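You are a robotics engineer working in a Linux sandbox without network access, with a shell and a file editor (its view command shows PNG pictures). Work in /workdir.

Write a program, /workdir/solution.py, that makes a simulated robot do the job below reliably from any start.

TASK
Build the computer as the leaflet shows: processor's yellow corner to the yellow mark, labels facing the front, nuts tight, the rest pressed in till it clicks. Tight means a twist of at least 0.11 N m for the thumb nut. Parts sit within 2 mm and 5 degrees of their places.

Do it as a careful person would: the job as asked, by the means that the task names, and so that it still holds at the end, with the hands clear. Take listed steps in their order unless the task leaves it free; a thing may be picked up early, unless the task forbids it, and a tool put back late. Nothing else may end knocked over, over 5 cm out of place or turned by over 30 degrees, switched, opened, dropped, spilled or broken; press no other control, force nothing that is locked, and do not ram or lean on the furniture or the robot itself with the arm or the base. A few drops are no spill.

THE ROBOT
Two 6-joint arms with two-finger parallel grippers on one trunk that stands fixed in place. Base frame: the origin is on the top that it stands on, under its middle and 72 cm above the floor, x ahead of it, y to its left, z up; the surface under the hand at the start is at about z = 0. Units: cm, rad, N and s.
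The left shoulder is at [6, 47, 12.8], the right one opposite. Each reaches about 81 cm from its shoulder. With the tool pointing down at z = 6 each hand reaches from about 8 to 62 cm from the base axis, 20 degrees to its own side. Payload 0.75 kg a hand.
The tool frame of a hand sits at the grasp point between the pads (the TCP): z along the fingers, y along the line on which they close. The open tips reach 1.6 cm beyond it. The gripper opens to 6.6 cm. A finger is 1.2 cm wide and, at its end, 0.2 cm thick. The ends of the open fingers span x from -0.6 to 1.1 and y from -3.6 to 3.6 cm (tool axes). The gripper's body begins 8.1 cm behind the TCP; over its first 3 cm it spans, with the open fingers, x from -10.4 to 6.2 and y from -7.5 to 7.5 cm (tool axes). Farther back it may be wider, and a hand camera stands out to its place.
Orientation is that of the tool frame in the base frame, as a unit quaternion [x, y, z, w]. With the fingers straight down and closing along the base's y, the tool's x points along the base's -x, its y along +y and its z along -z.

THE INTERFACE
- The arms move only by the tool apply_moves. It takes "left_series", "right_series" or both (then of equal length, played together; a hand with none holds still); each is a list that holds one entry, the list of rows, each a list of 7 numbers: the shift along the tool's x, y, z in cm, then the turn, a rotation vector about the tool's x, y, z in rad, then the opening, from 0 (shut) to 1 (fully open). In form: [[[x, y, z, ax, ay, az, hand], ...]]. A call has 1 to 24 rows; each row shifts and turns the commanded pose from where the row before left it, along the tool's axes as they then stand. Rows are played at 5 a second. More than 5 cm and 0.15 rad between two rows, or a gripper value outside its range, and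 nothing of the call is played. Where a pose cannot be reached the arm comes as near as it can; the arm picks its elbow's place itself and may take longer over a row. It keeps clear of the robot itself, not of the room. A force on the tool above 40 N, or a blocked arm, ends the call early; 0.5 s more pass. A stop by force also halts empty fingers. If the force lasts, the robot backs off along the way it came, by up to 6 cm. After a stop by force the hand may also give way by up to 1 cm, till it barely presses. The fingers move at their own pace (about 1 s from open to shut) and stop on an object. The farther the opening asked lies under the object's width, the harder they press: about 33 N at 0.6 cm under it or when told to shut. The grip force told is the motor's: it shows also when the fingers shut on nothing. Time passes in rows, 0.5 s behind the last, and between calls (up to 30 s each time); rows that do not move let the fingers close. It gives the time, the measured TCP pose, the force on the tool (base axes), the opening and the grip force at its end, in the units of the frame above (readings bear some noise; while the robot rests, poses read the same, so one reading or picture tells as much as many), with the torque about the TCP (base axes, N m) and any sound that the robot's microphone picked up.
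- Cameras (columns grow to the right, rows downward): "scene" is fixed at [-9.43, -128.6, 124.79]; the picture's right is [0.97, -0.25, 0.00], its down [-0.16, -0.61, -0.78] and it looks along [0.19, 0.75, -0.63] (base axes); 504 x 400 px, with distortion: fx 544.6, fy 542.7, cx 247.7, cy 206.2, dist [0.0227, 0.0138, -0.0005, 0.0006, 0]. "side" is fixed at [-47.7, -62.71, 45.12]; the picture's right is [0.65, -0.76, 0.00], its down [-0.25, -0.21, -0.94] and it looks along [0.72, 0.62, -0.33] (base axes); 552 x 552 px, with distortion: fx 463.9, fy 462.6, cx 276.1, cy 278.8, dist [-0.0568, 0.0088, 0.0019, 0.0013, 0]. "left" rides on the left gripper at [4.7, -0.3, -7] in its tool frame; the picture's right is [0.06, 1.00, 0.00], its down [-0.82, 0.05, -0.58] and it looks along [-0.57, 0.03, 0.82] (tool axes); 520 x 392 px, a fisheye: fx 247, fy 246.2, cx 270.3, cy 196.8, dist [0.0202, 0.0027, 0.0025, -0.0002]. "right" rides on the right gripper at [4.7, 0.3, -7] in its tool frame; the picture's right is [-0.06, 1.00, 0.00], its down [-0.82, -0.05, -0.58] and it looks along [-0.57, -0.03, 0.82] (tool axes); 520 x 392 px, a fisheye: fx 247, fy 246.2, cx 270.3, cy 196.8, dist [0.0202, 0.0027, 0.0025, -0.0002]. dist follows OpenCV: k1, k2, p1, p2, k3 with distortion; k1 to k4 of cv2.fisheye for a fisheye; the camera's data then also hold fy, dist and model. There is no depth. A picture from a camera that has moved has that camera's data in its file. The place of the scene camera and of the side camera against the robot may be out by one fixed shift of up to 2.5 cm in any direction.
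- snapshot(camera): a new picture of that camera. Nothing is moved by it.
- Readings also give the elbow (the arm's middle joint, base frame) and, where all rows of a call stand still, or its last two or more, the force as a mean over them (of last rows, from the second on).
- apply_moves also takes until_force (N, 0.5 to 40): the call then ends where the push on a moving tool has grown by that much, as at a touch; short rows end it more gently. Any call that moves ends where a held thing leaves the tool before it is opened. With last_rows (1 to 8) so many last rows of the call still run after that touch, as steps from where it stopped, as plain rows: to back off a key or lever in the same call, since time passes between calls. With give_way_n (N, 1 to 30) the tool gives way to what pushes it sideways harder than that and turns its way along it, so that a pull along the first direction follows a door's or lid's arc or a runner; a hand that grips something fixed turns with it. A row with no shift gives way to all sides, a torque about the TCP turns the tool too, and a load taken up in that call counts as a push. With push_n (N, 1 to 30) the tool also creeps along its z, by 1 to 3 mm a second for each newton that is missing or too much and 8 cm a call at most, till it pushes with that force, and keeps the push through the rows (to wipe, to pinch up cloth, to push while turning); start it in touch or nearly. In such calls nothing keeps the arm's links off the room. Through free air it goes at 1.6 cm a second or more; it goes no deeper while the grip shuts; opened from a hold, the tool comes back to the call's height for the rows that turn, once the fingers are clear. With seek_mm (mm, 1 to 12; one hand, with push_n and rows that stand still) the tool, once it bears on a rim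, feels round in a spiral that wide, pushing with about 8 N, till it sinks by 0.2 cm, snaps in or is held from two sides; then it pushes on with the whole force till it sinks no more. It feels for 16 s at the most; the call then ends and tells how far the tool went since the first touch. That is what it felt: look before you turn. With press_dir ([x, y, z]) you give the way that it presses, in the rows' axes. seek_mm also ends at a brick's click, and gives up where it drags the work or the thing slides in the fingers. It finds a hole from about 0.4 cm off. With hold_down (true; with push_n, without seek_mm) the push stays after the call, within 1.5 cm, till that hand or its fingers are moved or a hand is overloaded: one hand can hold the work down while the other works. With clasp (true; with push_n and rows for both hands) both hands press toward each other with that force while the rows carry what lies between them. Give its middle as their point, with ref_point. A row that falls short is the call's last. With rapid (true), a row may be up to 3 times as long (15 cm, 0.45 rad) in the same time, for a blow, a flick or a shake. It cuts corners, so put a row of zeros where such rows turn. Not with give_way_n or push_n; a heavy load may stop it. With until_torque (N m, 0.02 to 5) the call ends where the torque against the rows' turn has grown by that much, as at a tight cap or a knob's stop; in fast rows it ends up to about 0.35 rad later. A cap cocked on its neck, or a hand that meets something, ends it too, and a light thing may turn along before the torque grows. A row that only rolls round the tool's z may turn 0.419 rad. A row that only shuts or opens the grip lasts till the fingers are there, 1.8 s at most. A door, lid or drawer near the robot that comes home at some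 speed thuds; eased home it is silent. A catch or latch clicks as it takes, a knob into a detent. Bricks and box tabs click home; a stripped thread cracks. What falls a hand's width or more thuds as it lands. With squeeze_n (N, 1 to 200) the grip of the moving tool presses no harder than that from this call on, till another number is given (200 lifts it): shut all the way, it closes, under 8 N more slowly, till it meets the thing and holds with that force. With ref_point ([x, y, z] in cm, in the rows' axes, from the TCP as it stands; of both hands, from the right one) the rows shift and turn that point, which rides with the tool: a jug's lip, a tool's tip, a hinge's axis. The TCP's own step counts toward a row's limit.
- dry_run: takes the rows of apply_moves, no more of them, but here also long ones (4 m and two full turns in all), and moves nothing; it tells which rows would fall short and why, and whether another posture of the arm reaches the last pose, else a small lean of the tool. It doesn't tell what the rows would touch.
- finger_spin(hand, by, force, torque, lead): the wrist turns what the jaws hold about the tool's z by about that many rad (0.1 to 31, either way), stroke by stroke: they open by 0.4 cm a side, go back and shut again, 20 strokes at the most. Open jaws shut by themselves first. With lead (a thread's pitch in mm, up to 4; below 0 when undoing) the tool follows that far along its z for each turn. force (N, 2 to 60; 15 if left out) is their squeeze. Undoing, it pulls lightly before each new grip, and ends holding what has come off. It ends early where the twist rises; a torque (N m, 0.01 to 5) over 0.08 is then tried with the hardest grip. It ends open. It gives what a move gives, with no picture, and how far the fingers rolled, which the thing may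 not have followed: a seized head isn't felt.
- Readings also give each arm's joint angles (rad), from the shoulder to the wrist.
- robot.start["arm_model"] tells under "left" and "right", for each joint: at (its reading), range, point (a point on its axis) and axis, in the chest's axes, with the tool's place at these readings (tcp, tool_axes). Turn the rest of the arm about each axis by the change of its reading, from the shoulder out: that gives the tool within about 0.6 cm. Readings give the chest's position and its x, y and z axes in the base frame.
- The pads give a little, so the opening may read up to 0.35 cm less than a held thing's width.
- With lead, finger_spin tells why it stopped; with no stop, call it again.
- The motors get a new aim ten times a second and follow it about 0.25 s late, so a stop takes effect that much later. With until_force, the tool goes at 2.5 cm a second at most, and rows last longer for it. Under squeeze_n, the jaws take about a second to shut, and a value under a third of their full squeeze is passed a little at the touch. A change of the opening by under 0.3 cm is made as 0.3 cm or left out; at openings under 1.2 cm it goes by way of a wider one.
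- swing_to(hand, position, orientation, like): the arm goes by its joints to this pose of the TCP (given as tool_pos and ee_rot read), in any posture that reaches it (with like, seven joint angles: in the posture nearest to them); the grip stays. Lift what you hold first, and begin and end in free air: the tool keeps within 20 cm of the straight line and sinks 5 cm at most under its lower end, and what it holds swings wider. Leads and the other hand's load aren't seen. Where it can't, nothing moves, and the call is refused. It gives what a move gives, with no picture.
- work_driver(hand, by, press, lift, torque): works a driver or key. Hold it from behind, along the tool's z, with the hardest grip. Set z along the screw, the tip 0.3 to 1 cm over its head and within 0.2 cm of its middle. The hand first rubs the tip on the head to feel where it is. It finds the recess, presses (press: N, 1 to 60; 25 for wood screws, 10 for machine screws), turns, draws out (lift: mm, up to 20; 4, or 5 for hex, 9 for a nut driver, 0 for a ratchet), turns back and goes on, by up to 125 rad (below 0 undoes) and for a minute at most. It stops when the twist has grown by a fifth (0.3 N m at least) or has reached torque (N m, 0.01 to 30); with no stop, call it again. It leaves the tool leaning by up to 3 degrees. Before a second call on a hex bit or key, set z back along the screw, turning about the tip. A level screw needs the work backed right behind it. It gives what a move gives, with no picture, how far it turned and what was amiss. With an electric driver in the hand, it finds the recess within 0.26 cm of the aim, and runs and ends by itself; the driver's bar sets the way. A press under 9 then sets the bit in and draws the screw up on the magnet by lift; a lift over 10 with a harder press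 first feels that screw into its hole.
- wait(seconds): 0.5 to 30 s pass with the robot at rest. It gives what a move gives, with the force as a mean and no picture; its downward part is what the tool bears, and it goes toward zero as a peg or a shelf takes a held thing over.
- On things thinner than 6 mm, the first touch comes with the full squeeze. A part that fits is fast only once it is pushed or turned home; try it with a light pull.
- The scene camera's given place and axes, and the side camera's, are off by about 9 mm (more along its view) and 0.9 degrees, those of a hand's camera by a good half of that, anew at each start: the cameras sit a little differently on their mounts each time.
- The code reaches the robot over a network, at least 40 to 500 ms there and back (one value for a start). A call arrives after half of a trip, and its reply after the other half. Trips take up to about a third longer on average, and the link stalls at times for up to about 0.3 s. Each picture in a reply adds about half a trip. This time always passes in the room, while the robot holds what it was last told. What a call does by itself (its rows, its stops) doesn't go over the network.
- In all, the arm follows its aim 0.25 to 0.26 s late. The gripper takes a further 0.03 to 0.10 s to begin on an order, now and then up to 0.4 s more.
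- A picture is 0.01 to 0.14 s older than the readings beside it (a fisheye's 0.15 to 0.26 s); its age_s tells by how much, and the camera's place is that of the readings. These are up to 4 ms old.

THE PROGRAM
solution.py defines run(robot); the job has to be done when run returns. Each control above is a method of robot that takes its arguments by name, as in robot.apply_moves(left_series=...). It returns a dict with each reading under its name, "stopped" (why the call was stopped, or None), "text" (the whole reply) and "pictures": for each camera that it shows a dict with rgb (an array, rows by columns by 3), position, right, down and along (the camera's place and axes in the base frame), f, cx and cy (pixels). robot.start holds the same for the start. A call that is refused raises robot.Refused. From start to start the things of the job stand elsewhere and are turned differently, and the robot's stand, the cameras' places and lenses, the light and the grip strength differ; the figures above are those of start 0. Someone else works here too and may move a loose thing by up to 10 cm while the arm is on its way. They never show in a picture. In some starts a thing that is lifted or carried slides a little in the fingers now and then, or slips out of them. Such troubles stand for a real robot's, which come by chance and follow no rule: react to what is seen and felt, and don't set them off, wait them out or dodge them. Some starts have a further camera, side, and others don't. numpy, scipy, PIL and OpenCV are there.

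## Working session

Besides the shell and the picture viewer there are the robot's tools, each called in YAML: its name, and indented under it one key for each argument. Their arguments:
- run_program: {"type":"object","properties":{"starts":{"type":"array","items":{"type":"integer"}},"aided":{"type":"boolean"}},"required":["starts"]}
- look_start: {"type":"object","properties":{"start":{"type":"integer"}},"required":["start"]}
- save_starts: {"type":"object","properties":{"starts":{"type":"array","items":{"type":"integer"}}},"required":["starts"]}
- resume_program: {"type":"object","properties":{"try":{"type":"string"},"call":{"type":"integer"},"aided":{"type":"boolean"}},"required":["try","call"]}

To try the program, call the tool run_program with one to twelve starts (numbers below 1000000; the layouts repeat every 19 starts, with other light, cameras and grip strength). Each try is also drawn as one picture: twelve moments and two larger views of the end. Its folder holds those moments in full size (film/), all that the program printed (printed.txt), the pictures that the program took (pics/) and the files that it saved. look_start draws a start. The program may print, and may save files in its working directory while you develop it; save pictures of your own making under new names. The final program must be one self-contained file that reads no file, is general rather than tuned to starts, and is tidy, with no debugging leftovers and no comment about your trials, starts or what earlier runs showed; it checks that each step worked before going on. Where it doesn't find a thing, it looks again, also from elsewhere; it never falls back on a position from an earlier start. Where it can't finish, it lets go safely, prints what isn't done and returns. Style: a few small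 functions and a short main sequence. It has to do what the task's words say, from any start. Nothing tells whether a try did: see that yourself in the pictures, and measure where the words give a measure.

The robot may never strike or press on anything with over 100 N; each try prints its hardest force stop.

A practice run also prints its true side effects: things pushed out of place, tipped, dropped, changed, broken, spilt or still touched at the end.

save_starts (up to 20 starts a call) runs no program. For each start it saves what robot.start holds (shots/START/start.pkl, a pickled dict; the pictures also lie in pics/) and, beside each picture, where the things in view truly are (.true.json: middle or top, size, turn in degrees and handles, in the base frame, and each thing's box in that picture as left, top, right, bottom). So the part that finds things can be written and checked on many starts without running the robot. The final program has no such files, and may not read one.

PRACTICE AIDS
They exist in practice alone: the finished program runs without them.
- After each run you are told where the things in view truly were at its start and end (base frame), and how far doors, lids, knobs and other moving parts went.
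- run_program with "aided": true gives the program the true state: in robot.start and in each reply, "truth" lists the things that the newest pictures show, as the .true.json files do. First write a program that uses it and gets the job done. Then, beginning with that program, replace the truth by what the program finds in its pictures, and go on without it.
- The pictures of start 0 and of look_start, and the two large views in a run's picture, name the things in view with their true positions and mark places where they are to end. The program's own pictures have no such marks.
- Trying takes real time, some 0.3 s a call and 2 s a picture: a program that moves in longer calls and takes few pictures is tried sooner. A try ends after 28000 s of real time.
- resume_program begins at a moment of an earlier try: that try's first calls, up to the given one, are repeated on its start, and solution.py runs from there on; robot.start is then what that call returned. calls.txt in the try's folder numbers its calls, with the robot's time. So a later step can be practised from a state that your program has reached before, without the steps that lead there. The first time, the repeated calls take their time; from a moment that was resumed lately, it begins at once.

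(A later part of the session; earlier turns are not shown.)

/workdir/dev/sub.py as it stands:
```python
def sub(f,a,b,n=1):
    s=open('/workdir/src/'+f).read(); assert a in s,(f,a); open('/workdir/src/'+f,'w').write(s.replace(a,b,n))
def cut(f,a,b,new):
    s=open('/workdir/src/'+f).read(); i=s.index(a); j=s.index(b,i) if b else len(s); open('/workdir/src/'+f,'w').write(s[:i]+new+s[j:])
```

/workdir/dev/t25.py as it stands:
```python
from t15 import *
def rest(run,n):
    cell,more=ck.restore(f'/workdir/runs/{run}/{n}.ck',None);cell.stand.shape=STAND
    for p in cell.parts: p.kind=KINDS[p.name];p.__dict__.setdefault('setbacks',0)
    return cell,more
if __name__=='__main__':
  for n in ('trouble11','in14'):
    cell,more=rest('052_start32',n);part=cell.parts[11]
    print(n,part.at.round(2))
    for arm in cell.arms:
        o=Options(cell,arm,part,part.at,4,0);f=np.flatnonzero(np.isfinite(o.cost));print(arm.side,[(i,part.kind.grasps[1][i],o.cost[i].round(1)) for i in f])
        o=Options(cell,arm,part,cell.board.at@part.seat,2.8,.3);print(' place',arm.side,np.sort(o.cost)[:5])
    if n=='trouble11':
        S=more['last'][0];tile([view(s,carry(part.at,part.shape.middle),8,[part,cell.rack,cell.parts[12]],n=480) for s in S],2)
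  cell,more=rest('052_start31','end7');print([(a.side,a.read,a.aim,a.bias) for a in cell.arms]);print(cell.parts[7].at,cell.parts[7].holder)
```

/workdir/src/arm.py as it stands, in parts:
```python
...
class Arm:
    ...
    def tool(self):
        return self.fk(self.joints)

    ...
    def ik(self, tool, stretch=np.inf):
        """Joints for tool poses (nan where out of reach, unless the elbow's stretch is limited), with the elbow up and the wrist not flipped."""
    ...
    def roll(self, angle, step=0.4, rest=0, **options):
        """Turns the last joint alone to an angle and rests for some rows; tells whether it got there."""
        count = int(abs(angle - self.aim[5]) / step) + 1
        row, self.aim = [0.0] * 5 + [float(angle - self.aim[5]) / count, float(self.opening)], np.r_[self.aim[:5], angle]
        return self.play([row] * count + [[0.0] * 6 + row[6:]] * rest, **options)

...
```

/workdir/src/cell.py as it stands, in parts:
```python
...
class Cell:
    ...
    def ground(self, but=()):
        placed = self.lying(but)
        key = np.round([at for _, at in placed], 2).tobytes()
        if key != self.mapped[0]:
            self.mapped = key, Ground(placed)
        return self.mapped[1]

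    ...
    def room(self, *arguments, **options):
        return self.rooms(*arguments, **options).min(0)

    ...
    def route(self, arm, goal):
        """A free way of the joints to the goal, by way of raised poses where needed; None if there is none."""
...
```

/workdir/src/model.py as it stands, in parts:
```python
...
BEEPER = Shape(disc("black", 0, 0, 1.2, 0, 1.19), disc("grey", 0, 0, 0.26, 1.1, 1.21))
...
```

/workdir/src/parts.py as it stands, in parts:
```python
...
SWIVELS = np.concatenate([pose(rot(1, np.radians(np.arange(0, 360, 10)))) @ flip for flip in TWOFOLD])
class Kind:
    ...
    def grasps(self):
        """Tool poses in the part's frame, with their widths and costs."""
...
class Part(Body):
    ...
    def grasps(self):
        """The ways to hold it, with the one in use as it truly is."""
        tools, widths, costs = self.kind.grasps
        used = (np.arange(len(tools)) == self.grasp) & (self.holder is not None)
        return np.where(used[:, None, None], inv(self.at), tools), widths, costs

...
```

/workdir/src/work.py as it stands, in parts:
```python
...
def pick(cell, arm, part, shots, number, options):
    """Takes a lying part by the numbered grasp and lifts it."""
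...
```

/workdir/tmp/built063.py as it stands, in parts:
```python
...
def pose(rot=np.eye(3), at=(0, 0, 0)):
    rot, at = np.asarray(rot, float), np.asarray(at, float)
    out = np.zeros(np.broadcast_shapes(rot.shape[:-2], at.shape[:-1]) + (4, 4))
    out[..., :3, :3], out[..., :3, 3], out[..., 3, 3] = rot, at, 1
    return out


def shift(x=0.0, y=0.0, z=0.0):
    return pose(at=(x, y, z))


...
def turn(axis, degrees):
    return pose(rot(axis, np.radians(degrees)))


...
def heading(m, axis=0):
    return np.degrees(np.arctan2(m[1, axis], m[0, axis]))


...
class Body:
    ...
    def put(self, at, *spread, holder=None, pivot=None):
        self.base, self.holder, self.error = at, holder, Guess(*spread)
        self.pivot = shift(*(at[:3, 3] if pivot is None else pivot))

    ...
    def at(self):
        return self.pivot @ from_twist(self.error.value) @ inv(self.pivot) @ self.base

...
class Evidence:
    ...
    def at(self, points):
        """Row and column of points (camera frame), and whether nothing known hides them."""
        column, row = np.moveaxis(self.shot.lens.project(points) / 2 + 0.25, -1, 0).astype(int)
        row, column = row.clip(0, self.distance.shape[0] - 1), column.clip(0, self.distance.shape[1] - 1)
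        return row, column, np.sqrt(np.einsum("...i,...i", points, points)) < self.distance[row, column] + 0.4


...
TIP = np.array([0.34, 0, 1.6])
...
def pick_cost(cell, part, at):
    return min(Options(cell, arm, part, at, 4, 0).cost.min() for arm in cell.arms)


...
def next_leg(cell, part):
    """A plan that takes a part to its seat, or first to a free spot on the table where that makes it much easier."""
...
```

```bash
cd /workdir; cat src/parts.py src/space.py; cat dev/t56.py dev/t58.py dev/ex.py dev/whole.py
```

```text
from space import *


# ---------------------------------------------------------------- the parts and the ways to hold them

ROUND = pose(rot(2, np.radians(np.arange(0, 360, 15))))
SQUARE, TWOFOLD, KEYED = ROUND[::6], ROUND[::12], ROUND[:1]
SWIVELS = np.concatenate([pose(rot(1, np.radians(np.arange(0, 360, 10)))) @ flip for flip in TWOFOLD])


class Kind:
    """A sort of part.

    alike: the turns under which it is the same. entry: how far above its seat it meets its socket.
    presser: the point and the spread (along x or y) of two fingertips that press it home.
    grips: the point between the pads, the closing axis, the width, how far the tips pass that point, a cost,
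    and perhaps the range of the fingers' slope against the part's z.
    push: how hard (N) it is pushed while held. funnel: how far aside it may meet its socket.
    lands: the tips must come down on its rim. play: how far aside, up and turned it may lie if it does not click.
    """

    def __init__(self, name, shape, alike, entry, presser, *grips, push=32, funnel=0.14, lands=False, play=None):
        self.name, self.shape, self.alike, self.entry, self.presser, self.grips = name, shape, alike, entry, presser, grips
        self.push, self.funnel, self.lands, self.play, size = push, funnel, lands, play, shape.high - shape.low
        self.stands = size[:2].min() > 0.4 * size[2]

    def grasps(self):
        """Tool poses in the part's frame, with their widths and costs."""
        out, points = [], np.r_[self.shape.frame_points(0.5), self.shape.skin[0]]
        for spot, axis, width, depth, cost, *slopes in self.grips:
            tools = pose(np.roll(np.eye(3), axis - 1, 0), spot) @ SWIVELS @ shift(*(depth * Z - TIP))
            free = outside(hand_shapes(np.eye(4), width + 0.2), carry(inv(tools), points)).min(1) > 0
            free &= tools[:, 2, 2] == tools[:, 2, 2].clip(*slopes or (-2, 2))
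            out += [(tool, width, cost) for tool in tools[free]]
        return [np.array(column) for column in zip(*out)]


KINDS = {kind.name: kind for kind in (
    Kind("beeper", BEEPER, ROUND, 0.45, ((0, 0, 1.2), 0, 0), ((0, 0, 0.85), 0, 1.2, 0.3, 0), ((0, 0, 0.8), 0, 1.2, 0.1, 1), push=12, funnel=0.25),
    Kind("coin cell", COIN, ROUND, 0.3, ((0, 0, 0.31), 0, 0.8), ((0, 0, 0.15), 0, 2.0, 0.2, 0, -2, -0.93), push=-1, funnel=0.08),
    Kind("processor", PROCESSOR, KEYED, 0.2, None,
         *[((0, 0, 0.26), axis, 2.92, 0.04, *rest) for axis in (0, 1) for rest in ((0, -2, -0.99), (2.5, -0.99, -0.93))],
         *[((0, 0, 0.05), axis, 3.75, 0, 2, 0.6, 0.8) for axis in (0, 1)],
         push=4, funnel=0.2, lands=True, play=(0.16, 0.12, 3)),
    Kind("heat sink", SINK, TWOFOLD, 1.1, None, ((0, 0, 2.6), 0, 5.62, 0.7, 0), push=4, play=(0.22, 0.3, 4.5)),
    Kind("thumb nut", NUT, ROUND, 0.87, None, ((0, 0, 3.3), 0, 1.77, 0.5, 0), ((0, 0, 3.3), 0, 1.77, 0.2, 0.7), push=8),
    Kind("fan", FAN, SQUARE, 0.4, ((0, 0, 1.5), 0, 0.6), ((0, 0, 0.95), 0, 4.96, 0.4, 0), ((0, 0, 0.7), 0, 4.96, 0.3, 1, 0.6, 0.9)),
    Kind("memory stick", MEMORY, KEYED, 1.4, ((0, 0, 3.42), 1, 5),
         *[((0, y, 2.9), 0, 0.57, 0.55, abs(y)) for y in (0, -4, 4)], *[((0, y, 1.7), 2, 3.42, 0.2, 3) for y in (-2, 2)], push=24),
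    Kind("network card", NETWORK, KEYED, 0.8, ((0.65, 0, 5.58), 0, 2.5),
         *[((x, 0, z), 1, 0.16, 0.8, cost) for x, z, cost in ((0.3, 4.7, 0), (-1, 4.7, 1.5), (-2.6, 4.7, 3), (-2.6, 3.2, 3), (-2.6, 1.7, 3))],
         *[((x, 0, 2.82), 2, 5.58, depth, cost) for x in (1.5, -0.2) for depth, cost in ((0.75, 2), (0.45, 3))],
         *[((-2.3, 0, 3.18), 2, 4.86, depth, cost) for depth, cost in ((0.6, 2.5), (0.3, 3.5))],
         *[((3.5, 0.95, z), 0, 0.09, 0.5, 2) for z in (3.5, 5.4)]),
    Kind("graphics card", GRAPHICS, KEYED, 0.8, ((1.2, 0, 6.42), 0, 5),
         *[((x, 0.71, 5.2), 1, 1.58, 1.0, abs(x - 0.6)) for x in (0.6, -4.5)], ((-0.5, 0.8, 3.78), 2, 4.8, 0.3, 3), ((-4, 0, 3.6), 2, 5.64, 0.6, 5)),
    Kind("drive", DRIVE, KEYED, 2.25, ((0, 0, 10), 1, 4), *[((0, y, z), 0, 0.7, 1.1, abs(y)) for y, z in ((0, 8.7), (-2.3, 5), (2.3, 5))]))}


class Part(Body):
    """A part, its seat on the board, and where a holder offers it."""

    def __init__(self, name, seat, mat=None, home=None):
        super().__init__(name, KINDS[name].shape)
        self.kind, self.seat, self.mat, self.home = KINDS[name], shift(*seat), mat, home
        self.grasp, self.proofs, self.tried = None, [], []
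        self.attempts = self.presses = self.turned = 0

    @property
    def grasps(self):
        """The ways to hold it, with the one in use as it truly is."""
        tools, widths, costs = self.kind.grasps
        used = (np.arange(len(tools)) == self.grasp) & (self.holder is not None)
        return np.where(used[:, None, None], inv(self.at), tools), widths, costs

    def dislikes(self):
        """A cost for each grasp that is like one by which the part was to be taken before."""
        tools = self.kind.grasps[0]
        return sum(1.5 * np.exp(-((tools - tools[number]) ** 2).sum((1, 2))) for number in self.tried)


def leaflet_steps(tray, rack):
    """The parts that each step of the leaflet builds in."""
    return [[Part("beeper", (-8.0, 9.73, PCB)), Part("coin cell", (-6.59, 12.74, PCB + 0.1), tray, shift(-7.6, 1.7, 1.3))],
            [Part("processor", (1.8, 0.7, PCB + 0.35), tray, shift(-7.5, 6.5, 1.3) @ turn(2, 80))],
            [Part("heat sink", (1.8, 0.7, PCB + 0.72))],
            [Part("thumb nut", (*STUDS[i], PCB + 1.33), tray, shift(-1.5, y, 0.6)) for i, y in ((0, -2), (3, 1.5), (1, 5), (2, 8.5))],
            [Part("fan", (1.8, 0.7, PCB + 3.74))],
            [Part("memory stick", (x, 1.11, PCB + 0.12), rack, shift(0, y, 0.6) @ turn(2, 90)) for x, y in ((-5.63, -7.25), (-7.82, -2.75))],
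            [Part("network card", (5.78, 13.74, PCB + 0.33), rack, shift(0, 1.75, 0.6)),
             Part("graphics card", (2.0, 9.84, PCB + 0.33), rack, shift(0, 6.7, 0.6))],
            [Part("drive", (x, -11.0, PCB - 0.46), tray, shift(home, -6, 0.6)) for x, home in ((4, 7.1), (-4, 2.5))]]
from search import *


# ---------------------------------------------------------------- free space

class Ground:
    """The height of everything in the room, as it is and widened by several radii."""
    CELL, CORNER, SIZE, RADII = 0.15, np.array([-16.0, -76.0]), (660, 1010), (0, 0.15, 0.3, 0.6, 1.05, 1.8, 3.0)

    def __init__(self, placed):
        self.maps = [np.zeros(self.SIZE, np.float32)]
        for shape, at in placed:
            for solid in shape.solids:
                self.paint(carry(at, solid.points), solid.planes @ inv(at))
        for grow in np.round(np.diff(self.RADII) / self.CELL).astype(int):
            self.maps.append(cv2.dilate(self.maps[-1], cv2.getStructuringElement(cv2.MORPH_ELLIPSE, (2 * grow + 1,) * 2)))
        self.maps = np.stack(self.maps, -1)

    def paint(self, points, planes):
        cells = np.round((points[:, :2] - self.CORNER) / self.CELL).astype(np.int32)
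        low, high = cells.min(0).clip(0), np.minimum(cells.max(0) + 1, self.SIZE)
        if np.all(high > low) and points[:, 2].max() > 0:
            mask = cv2.fillConvexPoly(np.zeros(high - low, np.uint8), cv2.convexHull((cells - low)[:, ::-1].astype(np.int32)), 1)
            x, y = np.ogrid[low[0]:high[0], low[1]:high[1]]
            top = np.full(mask.shape, points[:, 2].max())
            for a, b, c, d in planes[planes[:, 2] > 0.4]:
                top = np.minimum(top, -(a * (x * self.CELL + self.CORNER[0]) + b * (y * self.CELL + self.CORNER[1]) + d) / c)
            self.maps[0][x, y] = np.maximum(self.maps[0][x, y], top * mask)

    def heights(self, points):
        cells = np.round((points[..., :2] - self.CORNER) / self.CELL).astype(int).clip(0, np.array(self.SIZE) - 1)
        return self.maps[cells[..., 0], cells[..., 1]]

    def height(self, points):
        return self.heights(points)[..., 0]

    def room(self, points):
        """About how far points are from things, with height counting threefold; below 0 inside."""
        above = (points[..., 2:].astype(np.float32) - self.heights(points)) * 3
        side = np.hypot(np.float32((0,) + self.RADII[:-1]), above.clip(0)).min(-1).clip(None, self.RADII[-1])
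        return np.where(above[..., 0] < 0, above[..., 0] / 3, side)


FINGER_POINTS = np.r_[Shape(FINGERS[1].solids[0]).frame_points(0.6), Shape(*FINGERS[1].solids[1:]).frame_points(2.4)]
HAND_POINTS = np.r_[FINGER_POINTS, FINGER_POINTS * (1, -1, 1), HAND.frame_points(3.2)]
HAND_SIDES = np.outer(np.r_[np.repeat((0.5, -0.5), len(FINGER_POINTS)), np.zeros(len(HAND_POINTS) - 2 * len(FINGER_POINTS))], Y)
HAND_PADS = np.clip(0.13 * (0.6 - HAND_POINTS[:, 2]), 0, 1.3)
TIP = np.array([0.34, 0, 1.6])


def hand_points(tools, width):
    return (HAND_POINTS + np.multiply.outer(width, HAND_SIDES)) @ np.swapaxes(tools[..., :3, :3], -1, -2) + tools[..., None, :3, 3]


def outside(placed, points):
    """How far points are outside all of some (shape, pose) pairs, at least."""
    return np.min([shape.depth(carry(inv(at), points).astype(np.float32)).min(-1) for shape, at in placed], 0)
from t25 import *
for run in sys.argv[1:]:
    cell,more=rest(run,'survey');D=pickle.load(open(f'/workdir/runs/{run}/data.pkl','rb'));S=shots_of(cell,D,0,calls(run)['survey'])[5:]
    part=cell.parts[0];part.base=None
    ev=[Evidence(s,staged(s,known(cell))) for s in S]
    print(run,np.array(seeds(ev,part.shape,cell.ground([part]),9))[:,:2].round(1).tolist())
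    print(find_parts(cell,ev,[part]),part.base is not None and part.at[:3,3])
    for d in (0,.4,.8,1.1):
        part.put(shift(17.3-d*.91,-42-d*.4),.3,.05);p,final=next_leg(cell,part);arm,n=p.chain[0];tool=p.pick.at[n]@part.kind.grasps[0][n]
        print(d,round(p.cost,1),round(pick_cost(cell,part,part.at),1),'tilt',np.degrees(np.arccos(-tool[2,2])).round(),tool[:3,2],p.pick.gap[n],cell.route(arm,arm.ik(tool@shift(z=-3))) is not None)
from t25 import *
for run in ('066_start106','062_start87'):
  cell,more=rest(run,'survey');part=cell.parts[0];arm=cell.arms[1];tools=part.kind.grasps[0];part.base=None;G=cell.ground([part])
  print(run,cell.parts[14].at[:3,3],cell.tray.at[:3,3])
  for d in (0,.4,.8):
    at=shift(17.3-d*.91,-42-d*.4)
    az,tl=np.mgrid[-60:50:5,20:61:5].reshape(2,-1)
    T=np.array([at@shift(z=.85)@turn(2,a)@turn(1,t)@DOWN@shift(*(.3*Z-TIP)) for a,t in zip(az,tl)])
    cost,gap=access(cell,arm,T,np.full(len(T),1.2),G,4,0)
    back=cell.room(arm,arm.ik(T@shift(z=-3)),G,2.8,[]);up=cell.room(arm,arm.ik(shift(z=2)@T@shift(z=-1.2)),G,2.8,[])
    print(d,[(int(az[i]),int(tl[i]),round(cost[i],1),float(gap[i]),round(back[i],1),round(up[i],1)) for i in np.argsort(cost)[:6]].__repr__().replace('np.float64','').replace('np.float32',''))
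from hook import *
from work import *
import ck,traceback,re,builtins,os
np.set_printoptions(linewidth=250,suppress=True,precision=2)
PLAIN=re.compile(r'^(t:|left|right|chest|stops so)')
def extra(text): return ' '.join(l[:400] for l in text.split('\n') if l and not PLAIN.match(l))
CUR=[0];COUNT={}
class Cap(Exception): pass
LIMIT=dict(troubles=5,minutes=40);T0=time.time()
def MARK(cell,tag):
    name=f'{tag}{CUR[0]}';COUNT[name]=COUNT.get(name,0)+1;name+='abcdefghijklmnopqrstuvwxyz'[COUNT[name]-1].replace('a','')
    note(f'@{name} {len(cell.robot.log)+cell.robot.base}');ck.save(cell,name,last=getattr(cell,'last',None),part=cell.parts[CUR[0]])
    if tag=='trouble' and (COUNT[f'{tag}{CUR[0]}']>=LIMIT['troubles'] or time.time()-T0>60*LIMIT['minutes']): raise Cap(name)
builtins.MARK=MARK;builtins.CUR=CUR
def begin(robot,path=None,base=0):
    r=Spy(robot);r.base=base
    if path: 
        cell,more=ck.restore('/workdir/runs/'+path+'.ck',r)
        was=[a.read for a in cell.arms]
        for a in cell.arms: a.take(robot.start);a.clicked=a.lost=False
        for p in cell.parts: p.__dict__={**dict(proofs=[],tried=[],presses=0,attempts=0,turned=0),**p.__dict__}
        print('replay off',[np.abs(a.read-q).max().round(3) for a,q in zip(cell.arms,was)])
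    else: cell=Cell(r);more={}
    return r,cell,more
def go(robot,path=None,base=0,ks=range(15),first=None):
    r,cell,more=begin(robot,path,base);t=time.time()
    try:
        if not path: print('unseen',[p.name for p in survey(cell)]);ck.save(cell,'survey')
        if first: first(r,cell,more)
        for g in ((0,1),(2,),(3,),(4,5,6,7),(8,),(9,10),(11,12),(13,14)):
            step=[cell.parts[k] for k in g if k in ks]
            while step:
                try: build(cell,step)
                except (Trouble,Cap) as e:
                    k=CUR[0];print('FAILED',k,e);MARK(cell,'end');recover(cell);retire(cell);step.remove(cell.parts[k])
                    if k in(2,3) or time.time()-T0>60*LIMIT['minutes'] or any(a.load for a in cell.arms): raise Cap('end')
        retire(cell)
    except Cap as e: print('CAPPED at',e)
    except Exception: traceback.print_exc(limit=-3,file=sys.stdout);MARK(cell,'end')
    finally: r.save();print('real',round(time.time()-t))
import sys; sys.path.insert(0,'/workdir/dev')
from ex import *
def run(robot): go(robot)
```

```bash
cd /workdir/dev; cat ../src/finder.py; timeout 500 python t56.py 066_start106 062_start87
```

```text
from survey import *


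# ---------------------------------------------------------------- finding the leaflet, the holders and the parts

SHEET = Shape(LEAFLET.solids[0])


def adopt(evidence, body):
    for view in evidence:
        view.add([(body.shape, body.at)])


def find_leaflet(cell, evidence):
    x, y, yaw = np.mgrid[15:27:1.5, -20:21:1.5, -0.2:0.21:0.1].reshape(3, -1)
    views = [(view, 40) for view in evidence]
    at = climb(views, SHEET, cell.board.at @ pose(rot(2, yaw), np.c_[x, y, 0 * x]), 0.7, (0.005, 0.005, 0.03))
    cell.leaflet.put(level(at), 2, 2, 0.05, 0.002, 0.002, 0.05)
    fit([view.shot for view in evidence], known(cell), [cell.leaflet], [cell.leaflet.error], (12, 8, 4), lambda body: 10)
    adopt(evidence, cell.leaflet)


def guess_holder(cell, evidence, holder, point):
    """How well a holder, with the parts that it should offer, fits about a point, and its pose there."""
    full = Shape(*holder.shape.solids, *[s.moved(part.home) for part in cell.parts if part.mat is holder for s in part.shape.solids])
    views = seeing(evidence, point, 5)
    x, y, yaw = np.mgrid[-6:6.1:1.5, -6:6.1:1.5, 0:6.28:0.17].reshape(3, -1)
    at = climb(views, full, pose(rot(2, yaw), np.c_[x, y, 0 * x] + point * (1, 1, 0)), 0.7, (0.005, 0.005, 0.06))
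    total, area = support(views, full, at[None])
    return total[0] / (area[0] + 50), level(at)


def find_holders(cell, evidence):
    """Finds the two holders by their mats, and which is which by what stands on them; tells whether both are there."""
    holders, points = (cell.tray, cell.rack), seeds(evidence, TRAY, cell.ground([cell.haze]), 3)
    pairs = itertools.product(*[[guess_holder(cell, evidence, holder, point) for point in points] for holder in holders])
    pairs = [(a, b) for a, b in pairs if min(a[0], b[0]) > 1 and apart(a[1], b[1])[0] > 20]
    for holder, (_, at) in zip(holders, max(pairs, key=lambda pair: pair[0][0] + pair[1][0], default=())):
        holder.put(at, 1, 1, 0.02, 0.001, 0.001, 0.1)
        fit([view.shot for view in evidence], known(cell), [holder], [holder.error], (10, 6, 4), lambda body: 8)
    return bool(pairs)


def judge(cell, evidence, part, at, score):
    """Fits a part's edges from a guessed pose; gives how convincing that is (above 0 if at all), and the pose."""
    middle = carry(at, part.shape.middle)
    part.put(at, 0.5, 0.1, pivot=middle)
    views = seeing(evidence, middle, 5)
    found = hits(fit([view.shot for view, _ in views], known(cell), [part], [part.error], (7, 4, 3)))
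    at, part.base = part.at, None
    return (found.sum() - 0.55 * len(found) - 4) * np.sqrt(score) if score > 0 else -1, at


def find_near(cell, evidence, part, at):
    poses = jiggled(part.shape, np.tile(at, (30, 1, 1)), 0.3, 0.05)
    return judge(cell, evidence, part, *match(evidence, part.shape, poses, 0.25, 0.05))


def find_anywhere(cell, evidence, part, points=None):
    """Tries the likeliest places, with the part flat on one of its sides and also leaning."""
    ground, size = cell.ground([cell.haze, part]), np.linalg.norm(part.shape.high - part.shape.low)
    lies = np.concatenate([CUBE, KEYED.repeat(12, 0)])
    found = [match(evidence, part.shape, scattered(part.shape, point, ground, lies), size / 10, (tilt, tilt, 0.3), ground)
             for point in points or seeds(evidence, part.shape, ground, 4 if size > 4 else 9) for tilt in (0, 0.2)]
    return max((judge(cell, evidence, part, *f) for f in found if f[1] > 0), key=lambda f: f[0], default=(-1, None))


def find_parts(cell, evidence, parts):
    """Looks for the parts on their holders and then anywhere, large ones first; gives those not found."""
    parts = sorted(parts, key=lambda part: -np.prod(part.shape.high - part.shape.low))
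    for at_home in (True, False):
        for part in parts:
            if part.base is None and (part.mat or not at_home):
                merit, at = find_near(cell, evidence, part, part.mat.at @ part.home) if at_home else find_anywhere(cell, evidence, part)
                if merit > 0:
                    part.put(at, 0.3, 0.05)
                    adopt(evidence, part)
    return [part for part in parts if part.base is None]


def survey(cell):
    """Calibrates both arms and finds everything on the table."""
    cell.haze.put(np.eye(4), 1)
    furnish(cell, shift(29, 1))
    near, wide = [], []
    for attempt in range(3):
        for arm in cell.arms[::-1]:
            cell.clear_away(cell.other(arm))
            near += [] if attempt else board_shots(cell, arm, near)
            wide += table_shots(cell, arm, half_table(arm), 7)
        cell.leaflet.base = None
        evidence = [Evidence(shot, staged(shot, known(cell))) for shot in wide]
        find_leaflet(cell, evidence)
        if find_holders(cell, evidence):
            calibrate(cell, near + wide, [cell.board, cell.tray, cell.rack])
            cell.haze.base = None
            return find_parts(cell, [Evidence(shot, staged(shot, known(cell))) for shot in wide], cell.parts)
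    raise Trouble("the parts holders were not found")


# ---------------------------------------------------------------- measuring a part from close by

def insight(cell, arm, q, part):
    """What a picture from q (None: from here) would tell of a part's pose, as an information matrix."""
    shot = Shot(arm.side, {one.side: Stance(one, q if one is arm else None) for one in cell.arms})
    slopes = Outline(shot, part, staged(shot, known(cell)), 3).slopes(carry(part.place(shot)[0], part.shape.middle))
    slopes[:, 3:] /= np.linalg.norm(part.shape.high - part.shape.low) / 2
    return slopes.T @ slopes / 400


def telling(cell, arm, part, choices, have):
    """That one of the poses from which a picture adds most to what is known of a part's pose."""
    gains = np.array([insight(cell, arm, q, part) for q in choices]).reshape(-1, 6, 6)
    merits = np.linalg.slogdet(np.eye(6) + have + gains)[1] + RANDOM.normal(size=len(gains)) * 0.15
    return cell.reachable(arm, choices, merits - 0.25 * np.abs(choices - arm.joints).max(1))


def close_shots(cell, part):
    """Two pictures of a lying part from different sides, taken by the nearer arm."""
    middle, near = carry(part.at, part.shape.middle), 12 + 0.5 * (part.shape.high - part.shape.low).max()
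    arm = min(cell.arms, key=lambda arm: np.linalg.norm(arm.root - middle))
    cell.free_hand(arm)
    choices = cell.viewpoints(arm, middle[None], near, near + 8, [], 50, 35)
    first = cell.look_from(arm, telling(cell, arm, part, choices, 0))
    return [first, cell.look_from(arm, telling(cell, arm, part, choices, 3 * insight(cell, arm, None, part)))]


def settle(cell, part):
    """Readies a lying part for measuring; a round one that nearly stands is taken to stand, on the table or mat if it nearly does."""
    at, middle, height, lean = part.at, carry(part.at, part.shape.middle), 0.2, 0.08
    if part.kind.alike is ROUND and (abs(at[2, 2]) if part.shape is COIN else at[2, 2]) > 0.96:
        at, lean, floor = shift(*middle - part.shape.middle), 0.015, cell.ground([part]).height(middle)
        if floor < 0.7 and abs(at[2, 3] - floor) < 0.45:
            at, height = shift(*at[:2, 3], floor), 0.03
    part.put(at, 0.3, 0.3, height, lean, lean, 0.08, pivot=middle)


def riders(cell, carrier, at):
    """The loose parts that lie on the board or a holder, when that is at a pose."""
    return [part for part in cell.parts if part.base is not None and not part.holder
            and np.all(np.abs(carry(inv(at) @ part.at, part.shape.middle)[:2]) < carrier.shape.high[:2])]


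def take_along(cell, carrier, before, but=None):
    for part in riders(cell, carrier, before):
        if part is not but:
            part.put(carrier.at @ inv(before) @ part.at, 0.3, 0.05)


def measure(cell, shots, part, reaches):
    """Fits a part (if any) to close shots, and the board or holder next to it, which may have slid; gives the outlines."""
    spot = part.place(shots[-1])[0] if part else cell.board.at
    near = {body: body.at for body in (cell.board, cell.tray, cell.rack) if np.linalg.norm((spot - body.at)[:2, 3]) < 19}
    for body, at in near.items():
        body.put(at, 0.2, 0.2, 1e-3, 1e-4, 1e-4, 0.01)
    marks, fingers = [body for body in (part, *near) if body], cell.fingers.get(part and part.holder, [])
    outlines = fit(shots, known(cell), marks + fingers, [body.error for body in marks] + stance_errors(shots),
                   reaches, lambda body: 2.5 if body is part else 5)
    for body, at in near.items():
        take_along(cell, body, at, part)
    for arm in cell.arms:
        arm.trim = from_twist(shots[-1].stances[arm.side].error.value)
    cell.last = shots, outlines  # dbg
    return outlines


def refine(cell, shots, part):
    """Fits a lying part to close shots; gives the share of its edges that they show there, all of them and the last."""
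    settle(cell, part)
    outlines = measure(cell, shots, part, (8, 5, 3, 2))
    found = hits([outline for outline in outlines if outline.shot is shots[-1]], part)
    note('    refined', [f"{hits([o], part).sum()}/{len(hits([o], part))}" for o in outlines if o.body is part])  # dbg
    return hits(outlines, part).mean(), found.mean() if len(found) > 12 else hits(outlines, part).mean() - 0.1


def in_place(cell, shots, carrier, least=80):
    """The share and the number of the edge points of the board or a holder that the shots show where they were, if enough are in view."""
    found = hits(fit(shots, known(cell), [carrier], stance_errors(shots), (6, 3), lambda body: 6))
    note('    carrier', carrier.name, len(found), found.mean().round(2))  # dbg
    return 1 if len(found) < least else found.mean(), found.sum()


def find_again(cell, shots, carrier):
    """Finds the board or a holder anew if the shots show that it has left its place; tells whether it has."""
    share, count = in_place(cell, shots, carrier)
    if share > 0.4:
        return False
    before, load = carrier.at, riders(cell, carrier, carrier.at)
    full = Shape(*carrier.shape.solids, *[solid.moved(inv(before) @ part.at) for part in load for solid in part.shape.solids])
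    views = seeing([Evidence(shot, staged(shot, known(cell, load + [carrier]))) for shot in shots], before[:3, 3] + 3 * Z, 5)
    x, y, yaw = np.mgrid[-10.5:11:1.5, -10.5:11:1.5, -0.45:0.5:0.15].reshape(3, -1)
    carrier.put(level(climb(views, full, before @ pose(rot(2, yaw), np.c_[x, y, 0 * x]), 0.7, (0.005, 0.005, 0.06))), 1, 1, 1e-3, 1e-4, 1e-4, 0.1)
    again = hits(fit(shots, known(cell, load), [carrier], [carrier.error], (10, 6, 4, 3), lambda body: 8))
    note('    moved', to_twist(inv(before) @ carrier.at), again.mean().round(2))  # dbg
    if again.sum() < max(count, 0.5 * len(again), 60):
        carrier.put(before, 1)
    take_along(cell, carrier, before)
    return share < 0.3 or apart(before, carrier.at)[0] > 0.5


def search_again(cell, part):
    """Looks for a part around its last place, and then all over the table."""
    last, part.base = None if part.base is None else part.at[:3, 3], None
    for attempt in range(3):
        shots = []
        for arm in cell.arms:
            region = half_table(arm)
            if last is not None and attempt == 0:
                region = region[np.linalg.norm((region - last)[:, :2], axis=1) < 14]
            if len(region) > 6:
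                cell.free_hand(arm)
                shots += table_shots(cell, arm, region, 3 + len(region) // 50, 21, 29)
        for carrier in (cell.board, cell.tray, cell.rack) if shots else ():
            find_again(cell, shots, carrier)
        if shots and not find_parts(cell, [Evidence(shot, staged(shot, known(cell))) for shot in shots], [part]):
            return
    raise Trouble(f"the {part.name} was not found")


def dot_contrast(shot, at):
    """How much lighter than its rim the middle of the beeper's top is in a shot, if the beeper is at this pose."""
    points = np.r_[ROUND[::3, :3, 0] * 0.08, ROUND[::2, :3, 0] * 0.36] + BEEPER.high * Z
    tones = tone(cv2.remap(shot.rgb, shot.lens.project(carry(inv(shot.camera()[0]) @ at, points[None])), None, cv2.INTER_LINEAR))[0, :, 0]
    return tones[:8].max() - np.median(tones[8:])


def tell_ends(cell, part, shots):
    """Tells the beeper's top from its foot by the light dot on it, looking at each end that can be seen."""
    flips, arm = (np.eye(4), shift(z=BEEPER.high[2]) @ DOWN), shots[0].stances[shots[0].side].arm
    contrasts = []
    for flip in flips:
        facing = lambda cameras: unit(carry(inv(part.at @ flip), cameras[..., :3, 3]))[..., 2]
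        if (part.at @ flip)[2, 2] > -0.5 and all(facing(shot.camera()[0]) < 0.6 for shot in shots):
            choices = cell.viewpoints(arm, part.at[None, :3, 3], 12, 17, None, 400)
            shots = shots + [cell.look_from(arm, cell.reachable(arm, choices, facing(arm.fk(choices) @ arm.mount)))]
            refine(cell, shots, part)
        contrasts.append(max([dot_contrast(shot, part.at @ flip) for shot in shots if facing(shot.camera()[0]) > 0.45], default=0.3))
    note('    dot', np.array(contrasts), part.at[:3, 2])  # dbg
    part.put(part.at @ flips[np.argmax(contrasts)], 0.3, 0.05)


def pinpoint(cell, part):
    """Measures where a part lies, searching for it if it is not where it was; gives the shots."""
    for _ in range(3):
        if part.base is not None:
            shots, at = close_shots(cell, part), part.at
            if part.grasp is not None and refine(cell, shots, part)[0] > 0.55:
                return shots
            evidence = [Evidence(shot, staged(shot, known(cell, [part]))) for shot in shots]
            middle = carry(at, part.shape.middle)
            tries = [find_near(cell, evidence, part, at), find_anywhere(cell, evidence, part, [middle])]
            if part.kind.alike is ROUND:
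                merit, standing = find_near(cell, evidence, part, shift(*middle - part.shape.middle))
                tries.append((1.25 * merit, standing))
            merit, best = max(tries, key=lambda found: found[0])
            part.put(best if merit > 0 else at, 0.3, 0.05)
            note('    merits', [round(t[0]) for t in tries])  # dbg
            if merit > 0 and refine(cell, shots, part)[1] > 0.45:
                return shots
        search_again(cell, part)
    raise Trouble(f"the {part.name} could not be made out")
066_start106 [[17.4, -42.1], [22.2, -16.9], [41.4, 39.8], [33.6, 41.3], [32.1, 41.0], [23.1, -19.3], [34.8, 40.7], [21.0, -16.6], [29.7, 34.7]]
[] [ 17.22 -41.73   0.21]
0 14.5 11.7 tilt 30.0 [-0.5   0.   -0.87] 0.2 True
0.4 9.6 3.3 tilt 40.0 [-0.64  0.   -0.77] 0.8 False
0.8 17.4 11.1 tilt 40.0 [-0.64  0.   -0.77] 0.2 FalseTraceback (most recent call last):
  File "/workdir/dev/t56.py", line 9, in <module>
    part.put(shift(17.3-d*.91,-42-d*.4),.3,.05);p,final=next_leg(cell,part);arm,n=p.chain[0];tool=p.pick.at[n]@part.kind.grasps[0][n]
                                                        ~~~~~~~~^^^^^^^^^^^
  File "/workdir/src/plan.py", line 183, in next_leg
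    raise Trouble(f"no way to hold the {part.name}")
arm.Trouble: no way to hold the beeper
```

```bash
cd /workdir/dev; cat > e.py <<'EOF'
from sub import *
sub('parts.py','''            tools = pose(np.roll(np.eye(3), axis - 1, 0), spot) @ SWIVELS @ shift(*(depth * Z - TIP))
''','''            tools = pose(np.roll(np.eye(3), axis - 1, 0), spot) @ SWIVELS
            if self.shape is BEEPER:
                tools = np.concatenate([turn(2, yaw) @ tools @ turn(1, tilt) for yaw, tilt in ((0, 0), (5, 5), (10, 0), (0, 5), (5, 0), (10, 5))])
            tools = tools @ shift(*(depth * Z - TIP))
''')
EOF
python e.py; cat > t56.py <<'EOF'
from t25 import *
import time
for run in sys.argv[1:]:
    cell,more=rest(run,'survey')
    part=cell.parts[0];print(len(part.kind.grasps[0]),cell.parts[14].at[:3,3],cell.parts[13].at[:3,3],cell.tray.at[:3,3],heading(cell.tray.at))
    for d in (0,.4,.8,1.1):
        t=time.time();part.put(shift(17.3-d*.91,-42-d*.4),.3,.05)
        try: p,final=next_leg(cell,part)
        except Trouble as e: print(d,e);continue
        arm,n=p.chain[0];tool=p.pick.at[n]@part.kind.grasps[0][n];arm.width=1.2+2*p.pick.gap[n]
        print(d,round(p.cost,1),final,round(pick_cost(cell,part,part.at),1),'tilt',np.degrees(np.arccos(-tool[2,2])).round(),tool[:3,2],p.pick.gap[n],cell.route(arm,arm.ik(tool@shift(z=-3))) is not None,
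          cell.room(arm,arm.ik(np.array([shift(z=h)@tool for h in (0,1,2,3,4)])),cell.ground([part]),1.2,[]),round(time.time()-t))
EOF
timeout 500 python t56.py 066_start106 062_start87; cat ../src/arm.py
```

```text
864 [ 30.8  -31.48   0.64] [ 35.39 -31.64   0.69] [ 28.5  -25.48   0.  ] -1.4761986451646643
0 3.7 False 1.6 tilt 35.0 [-0.57 -0.05 -0.82] 0.8 False [ 0.49  0.15 -0.17 -0.47 -0.71] 44
0.4 5.2 False 1.8 tilt 40.0 [-0.64 -0.06 -0.77] 0.8 False [ 0.3  -0.01 -0.42 -0.8  -1.1 ] 42
0.8 7.3 False 3.4 tilt 40.0 [-0.64 -0.06 -0.77] 0.45 False [ 0.04 -0.37 -0.78 -1.16 -1.49] 40
1.1 19.7 True 13.8 tilt 40.0 [-0.64 -0.06 -0.77] 0.2 False [-0.13 -0.57 -0.98 -1.36 -1.69] 26
864 [ 30.91 -31.62   0.65] [ 35.55 -31.64   0.65] [ 28.59 -25.54   0.  ] -1.539825969279267
0 2.8 False 1.6 tilt 35.0 [-0.57 -0.05 -0.82] 0.8 False [ 0.5   0.16 -0.15 -0.45 -0.69] 42
0.4 4.4 False 1.8 tilt 35.0 [-0.57 -0.05 -0.82] 0.8 False [ 0.12 -0.21 -0.52 -0.83 -1.07] 43
0.8 7.2 False 3.3 tilt 40.0 [-0.64 -0.06 -0.77] 0.8 False [ 0.04 -0.36 -0.76 -1.14 -1.46] 42
1.1 19.6 True 13.2 tilt 40.0 [-0.64 -0.06 -0.77] 0.2 False [-0.12 -0.56 -0.96 -1.34 -1.66] 24
from geo import *


# ---------------------------------------------------------------- the arms

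JOINT_LOW = np.array([-3.0, -1.75, 0.4, -2.9, 0.25, -2.95])
JOINT_HIGH = np.array([3.0, 1.18, 2.9, 2.9, 2.12, 2.95])
STIFFNESS = np.array([200.0, 280.0, 300.0, 30.0, 60.0, 20.0])   # N m / rad
FRICTION = np.array([4.0, 4.6, 6.3, 2.0, 3.0, 4.0]) * 1e-3      # rad by which an unloaded joint trails its aim
ELBOW_KINK, FULL_WIDTH = 0.196, 6.6


class Trouble(Exception):
    """A step did not work out."""


class Lens:
    """A hand's fisheye camera."""

    def __init__(self, picture):
        self.focus, self.scale, self.centre = picture["f"], (picture["f"], picture["fy"]), (picture["cx"], picture["cy"])
        self.bend, self.size = [*picture["dist"][::-1], 1], np.array(picture["rgb"].shape[1::-1])

    def project(self, points):
        off = np.hypot(points[..., :1], points[..., 1:2]) + 1e-9
        angle = np.arctan2(off, points[..., 2:])
        return (points[..., :2] * (angle * np.polyval(self.bend, angle ** 2) / off) * self.scale + self.centre).astype(np.float32)

    def rays(self, pixels):
        flat = (pixels - self.centre) / self.scale
        off = angle = np.linalg.norm(flat, axis=-1, keepdims=True) + 1e-9
        for _ in range(5):
            angle = off / np.polyval(self.bend, angle ** 2)
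        return np.concatenate([flat * np.sin(angle) / off, np.cos(angle)], -1)

    def inside(self, pixels, margin=3):
        lit = np.linalg.norm(pixels - self.centre, axis=-1) < 1.06 * self.focus - margin
        return lit & np.all((pixels > margin) & (pixels < self.size - 1 - margin), -1)


class Arm:
    """One arm. Its joints are the readings plus offsets that the hand's camera calibrates."""

    def __init__(self, robot, side):
        self.robot, self.side = robot, side
        model = robot.start["arm_model"][side]
        points = np.array(model["point"] + [model["tcp"]]) + robot.start["chest position"]
        self.root = points[1]
        self.links = [np.linalg.norm(points[a] - points[b]) for a, b in ((1, 3), (3, 5), (5, 7))]
        self.offset, self.footing, self.mount_error = Guess(0.035), Guess(0.5, 0.5, 0.2, 1e-6, 1e-6, 1e-6), Guess(0.3, 0.012)
        self.lean, self.opening, self.gain = np.zeros(6), 1.0, np.ones(3, np.float32)
        self.clicked = self.lost = False
        self.take(robot.start)
        self.aim, self.bias, self.trim = self.read + self.sag(self.read), np.zeros(6), np.eye(4)
        camera = robot.start["pictures"][side]
        axes = Rotation.from_matrix(np.array([camera[k] for k in ("right", "down", "along")]).T).as_matrix()
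        self.mount, self.lens, self.load = inv(self.tool) @ pose(axes, camera["position"]), Lens(camera), None

    def take(self, reply):
        self.reply = reply
        tool = pose(Rotation.from_quat(reply[self.side + "_ee_rot"]).as_matrix(), reply[self.side + "_tool_pos"])
        self.read = self.ik(shift(*self.footing.value[:3]) @ tool, 0.9999)
        self.width = reply[self.side + "_grip_width"]

    @property
    def shoulder(self):
        return self.root + self.footing.value[:3]

    @property
    def joints(self):
        return self.read + self.offset.value

    @property
    def tool(self):
        return self.fk(self.joints)

    def frames(self, q):
        """Tool pose, a point on each joint's axis, and the axes."""
        base = rot(2, q[..., 0])
        upper = base @ rot(1, q[..., 1] - np.pi / 2 + ELBOW_KINK)
        fore = base @ rot(1, q[..., 1] + q[..., 2] - np.pi / 2)
        rolled = fore @ rot(0, q[..., 3])
        hand = rolled @ rot(1, q[..., 4]) @ rot(0, q[..., 5]) @ rot(1, np.pi / 2)
        elbow = self.shoulder + self.links[0] * upper[..., 0]
        wrist = elbow + self.links[1] * fore[..., 0]
        shoulder = np.broadcast_to(self.shoulder, elbow.shape)
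        return (pose(hand, wrist + self.links[2] * hand[..., 2]),
                np.stack([shoulder, shoulder, elbow, wrist, wrist, wrist], -2),
                np.stack([base[..., 2], base[..., 1], base[..., 1], fore[..., 0], rolled[..., 1], hand[..., 2]], -2))

    def fk(self, q):
        return self.frames(q)[0]

    def jacobian(self, q, point=None):
        tool, points, axes = self.frames(q)
        return np.r_[np.cross(axes, (tool[:3, 3] if point is None else point) - points).T, axes.T]

    def ik(self, tool, stretch=np.inf):
        """Joints for tool poses (nan where out of reach, unless the elbow's stretch is limited), with the elbow up and the wrist not flipped."""
        upper, fore, hand = self.links
        wrist = tool[..., :3, 3] - hand * tool[..., :3, 2] - self.shoulder
        reach, flat = np.linalg.norm(wrist, axis=-1), np.hypot(wrist[..., 0], wrist[..., 1])
        with np.errstate(invalid="ignore"):
            bend = np.arccos(np.minimum((reach ** 2 - upper ** 2 - fore ** 2) / (2 * upper * fore), stretch))
        rise = np.arctan2(wrist[..., 2], flat) + np.arctan2(fore * np.sin(bend), upper + fore * np.cos(bend))
        swing = np.arctan2(wrist[..., 1], wrist[..., 0])
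        rest = np.swapaxes(rot(2, swing) @ rot(1, bend - rise), -1, -2) @ tool[..., :3, :3] @ rot(1, -np.pi / 2)
        return np.stack([swing, np.pi / 2 - ELBOW_KINK - rise, bend + ELBOW_KINK,
                         np.arctan2(rest[..., 1, 0], -rest[..., 2, 0]), np.arccos(np.clip(rest[..., 0, 0], -1, 1)),
                         np.arctan2(rest[..., 0, 1], rest[..., 0, 2])], -1)

    def reaches(self, q):
        read = q - self.offset.value
        return np.all((read > JOINT_LOW) & (read < JOINT_HIGH), -1)

    def sag(self, q):
        points = self.frames(q)[1]
        out = np.linalg.norm((points[3] - points[[0, 2]])[:, :2], axis=1)
        return np.array([0, -4.0e-4 * out[0], -2.0e-4 * out[1], 0, 0, 0])

    def friction(self, q):
        return FRICTION - 0.45 * self.sag(q)

    def effort(self):
        """By how much (rad) the joints' aims lead them, gravity aside, as told by the force that is reckoned at the wrist."""
        return -self.jacobian(self.read, self.frames(self.read)[1][3])[:3].T @ self.reply[self.side + "_contact_force"] / 100 / STIFFNESS

    def scatter(self, q):
        """By how much (rad) the joints' aims vary from one command to the next; most where the arm is stretched."""
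        return 0.07 * np.linalg.norm(np.linalg.pinv(self.jacobian(q))[:, :3], axis=1)

    def rows(self, aims):
        rows = []
        for a, b in itertools.pairwise(aims):
            for count in itertools.count(1):
                poses = self.fk(np.linspace(a, b, count + 1))
                steps = np.array([to_twist(m) for m in inv(poses[:-1]) @ poses[1:]])
                if np.linalg.norm(steps[:, :3], axis=1).max() < 4.5 and np.linalg.norm(steps[:, 3:], axis=1).max() < 0.145:
                    break
            rows += [[float(v) for v in step] + [float(self.opening)] for step in steps]
        return rows

    def play(self, rows, **options):
        for i in range(0, len(rows), 24):
            self.take(self.robot.apply_moves(**{self.side + "_series": [rows[i:i + 24]]}, **options))
            for sound in re.findall("snap|click|pop", "".join(re.findall("^heard.*", self.reply["text"], re.M))):
                self.clicked = sound != "pop"
                sound == "pop" and note('    POP')  # dbg
            self.lost |= "left the tool" in (self.reply["stopped"] or "")
            if self.reply["stopped"] or "out of reach" in self.reply["text"]:
                'torque grew' in self.reply['text'] or note('    ##', [l[:230] for l in self.reply['text'].splitlines() if 'out of reach' in l or 'stopped' in l], self.tool[:3, 3], self.read)  # dbg
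                self.aim, self.bias = self.read + self.sag(self.read) + self.effort(), np.zeros(6)
                return False
        return True

    def follow(self, path, push=None, **options):
        """Takes the joints along path, leading each by what gravity and friction hold back.

        Where the tool may touch something, push is the force (N) that it is to exert.
        """
        if not np.all(np.isfinite(path)):
            raise Trouble(f"the {self.side} arm cannot reach that far")
        q, lean, aims = self.read, self.lean, [self.aim]
        extra = 0 if push is None else self.jacobian(path[-1])[:3].T @ push / 100 / STIFFNESS
        for goal in np.asarray(path) - self.offset.value:
            way = np.sign(goal - q)
            lean = lean + way * np.clip(0.9 - lean * way, 0, None) * np.clip(np.abs(goal - q) / 1.2e-3 - 0.25, 0, 1)
            q = goal
            aims.append(q + self.sag(q) + self.bias + lean * self.friction(q) + extra)
        self.aim = aims[-1]
        played = self.play(self.rows(aims + aims[-1:]), **options)
        lag = self.aim - self.read - self.sag(self.read) - self.bias - extra
        self.lean = np.clip(lag / self.friction(q), -1, 1)
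        push is None and apart(self.tool, self.fk(path[-1]))[0] > 1.2 and note('    ## off', self.side, (self.tool - self.fk(path[-1]))[:3, 3], self.bias * 1000)  # dbg
        if played and push is None:
            self.bias = self.bias + (lag - self.lean * self.friction(q)) / (1 + (self.scatter(path[-1]) / 0.006) ** 2)
        return played

    def relax(self, weight=0):
        """Takes back any push but for a weight (N), and stays."""
        self.lean = np.zeros(6)
        self.follow([self.joints], -weight * Z)

    def roll(self, angle, step=0.4, rest=0, **options):
        """Turns the last joint alone to an angle and rests for some rows; tells whether it got there."""
        count = int(abs(angle - self.aim[5]) / step) + 1
        row, self.aim = [0.0] * 5 + [float(angle - self.aim[5]) / count, float(self.opening)], np.r_[self.aim[:5], angle]
        return self.play([row] * count + [[0.0] * 6 + row[6:]] * rest, **options)

    def twist(self):
        """The torque (N m) that the tool exerts about its own axis."""
        return -np.dot(self.reply[self.side + "_wrist_torque"], self.tool[:3, 2])

    def grip(self, width, **options):
        """Moves the fingers, with the aim eased so that friction keeps the arm still meanwhile."""
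        aims = [self.aim] + [self.aim - 0.8 * self.lean * self.friction(self.read)] * 3
        self.aim, self.lean, self.opening = aims[-1], 0.2 * self.lean, min(width / FULL_WIDTH, 1.0)
        self.play(self.rows(aims), **options)

    def straight(self, goal, step=2.5, start=None):
        """Joints along the straight way to a tool pose."""
        start = self.tool if start is None else start
        far, angle = apart(start, goal)
        twist = to_twist(inv(start) @ goal)
        return self.ik(np.array([start @ from_twist(twist * part) for part in np.linspace(0, 1, int(max(far / step, angle / 8)) + 2)[1:]]))

    def line(self, goal, step=2.5, push=None):
        return self.follow(self.straight(goal, step), push)

    def swept(self, a, b, step=3.5):
        """Joints along an even turn of all joints."""
        coarse = self.fk(np.linspace(a, b, 6))[:, :3, 3]
        count = max(5 * np.linalg.norm(np.diff(coarse, axis=0), axis=1).max() / step, np.abs(b - a).max() / 0.12)
        return np.linspace(a, b, int(count) + 2)[1:]
```

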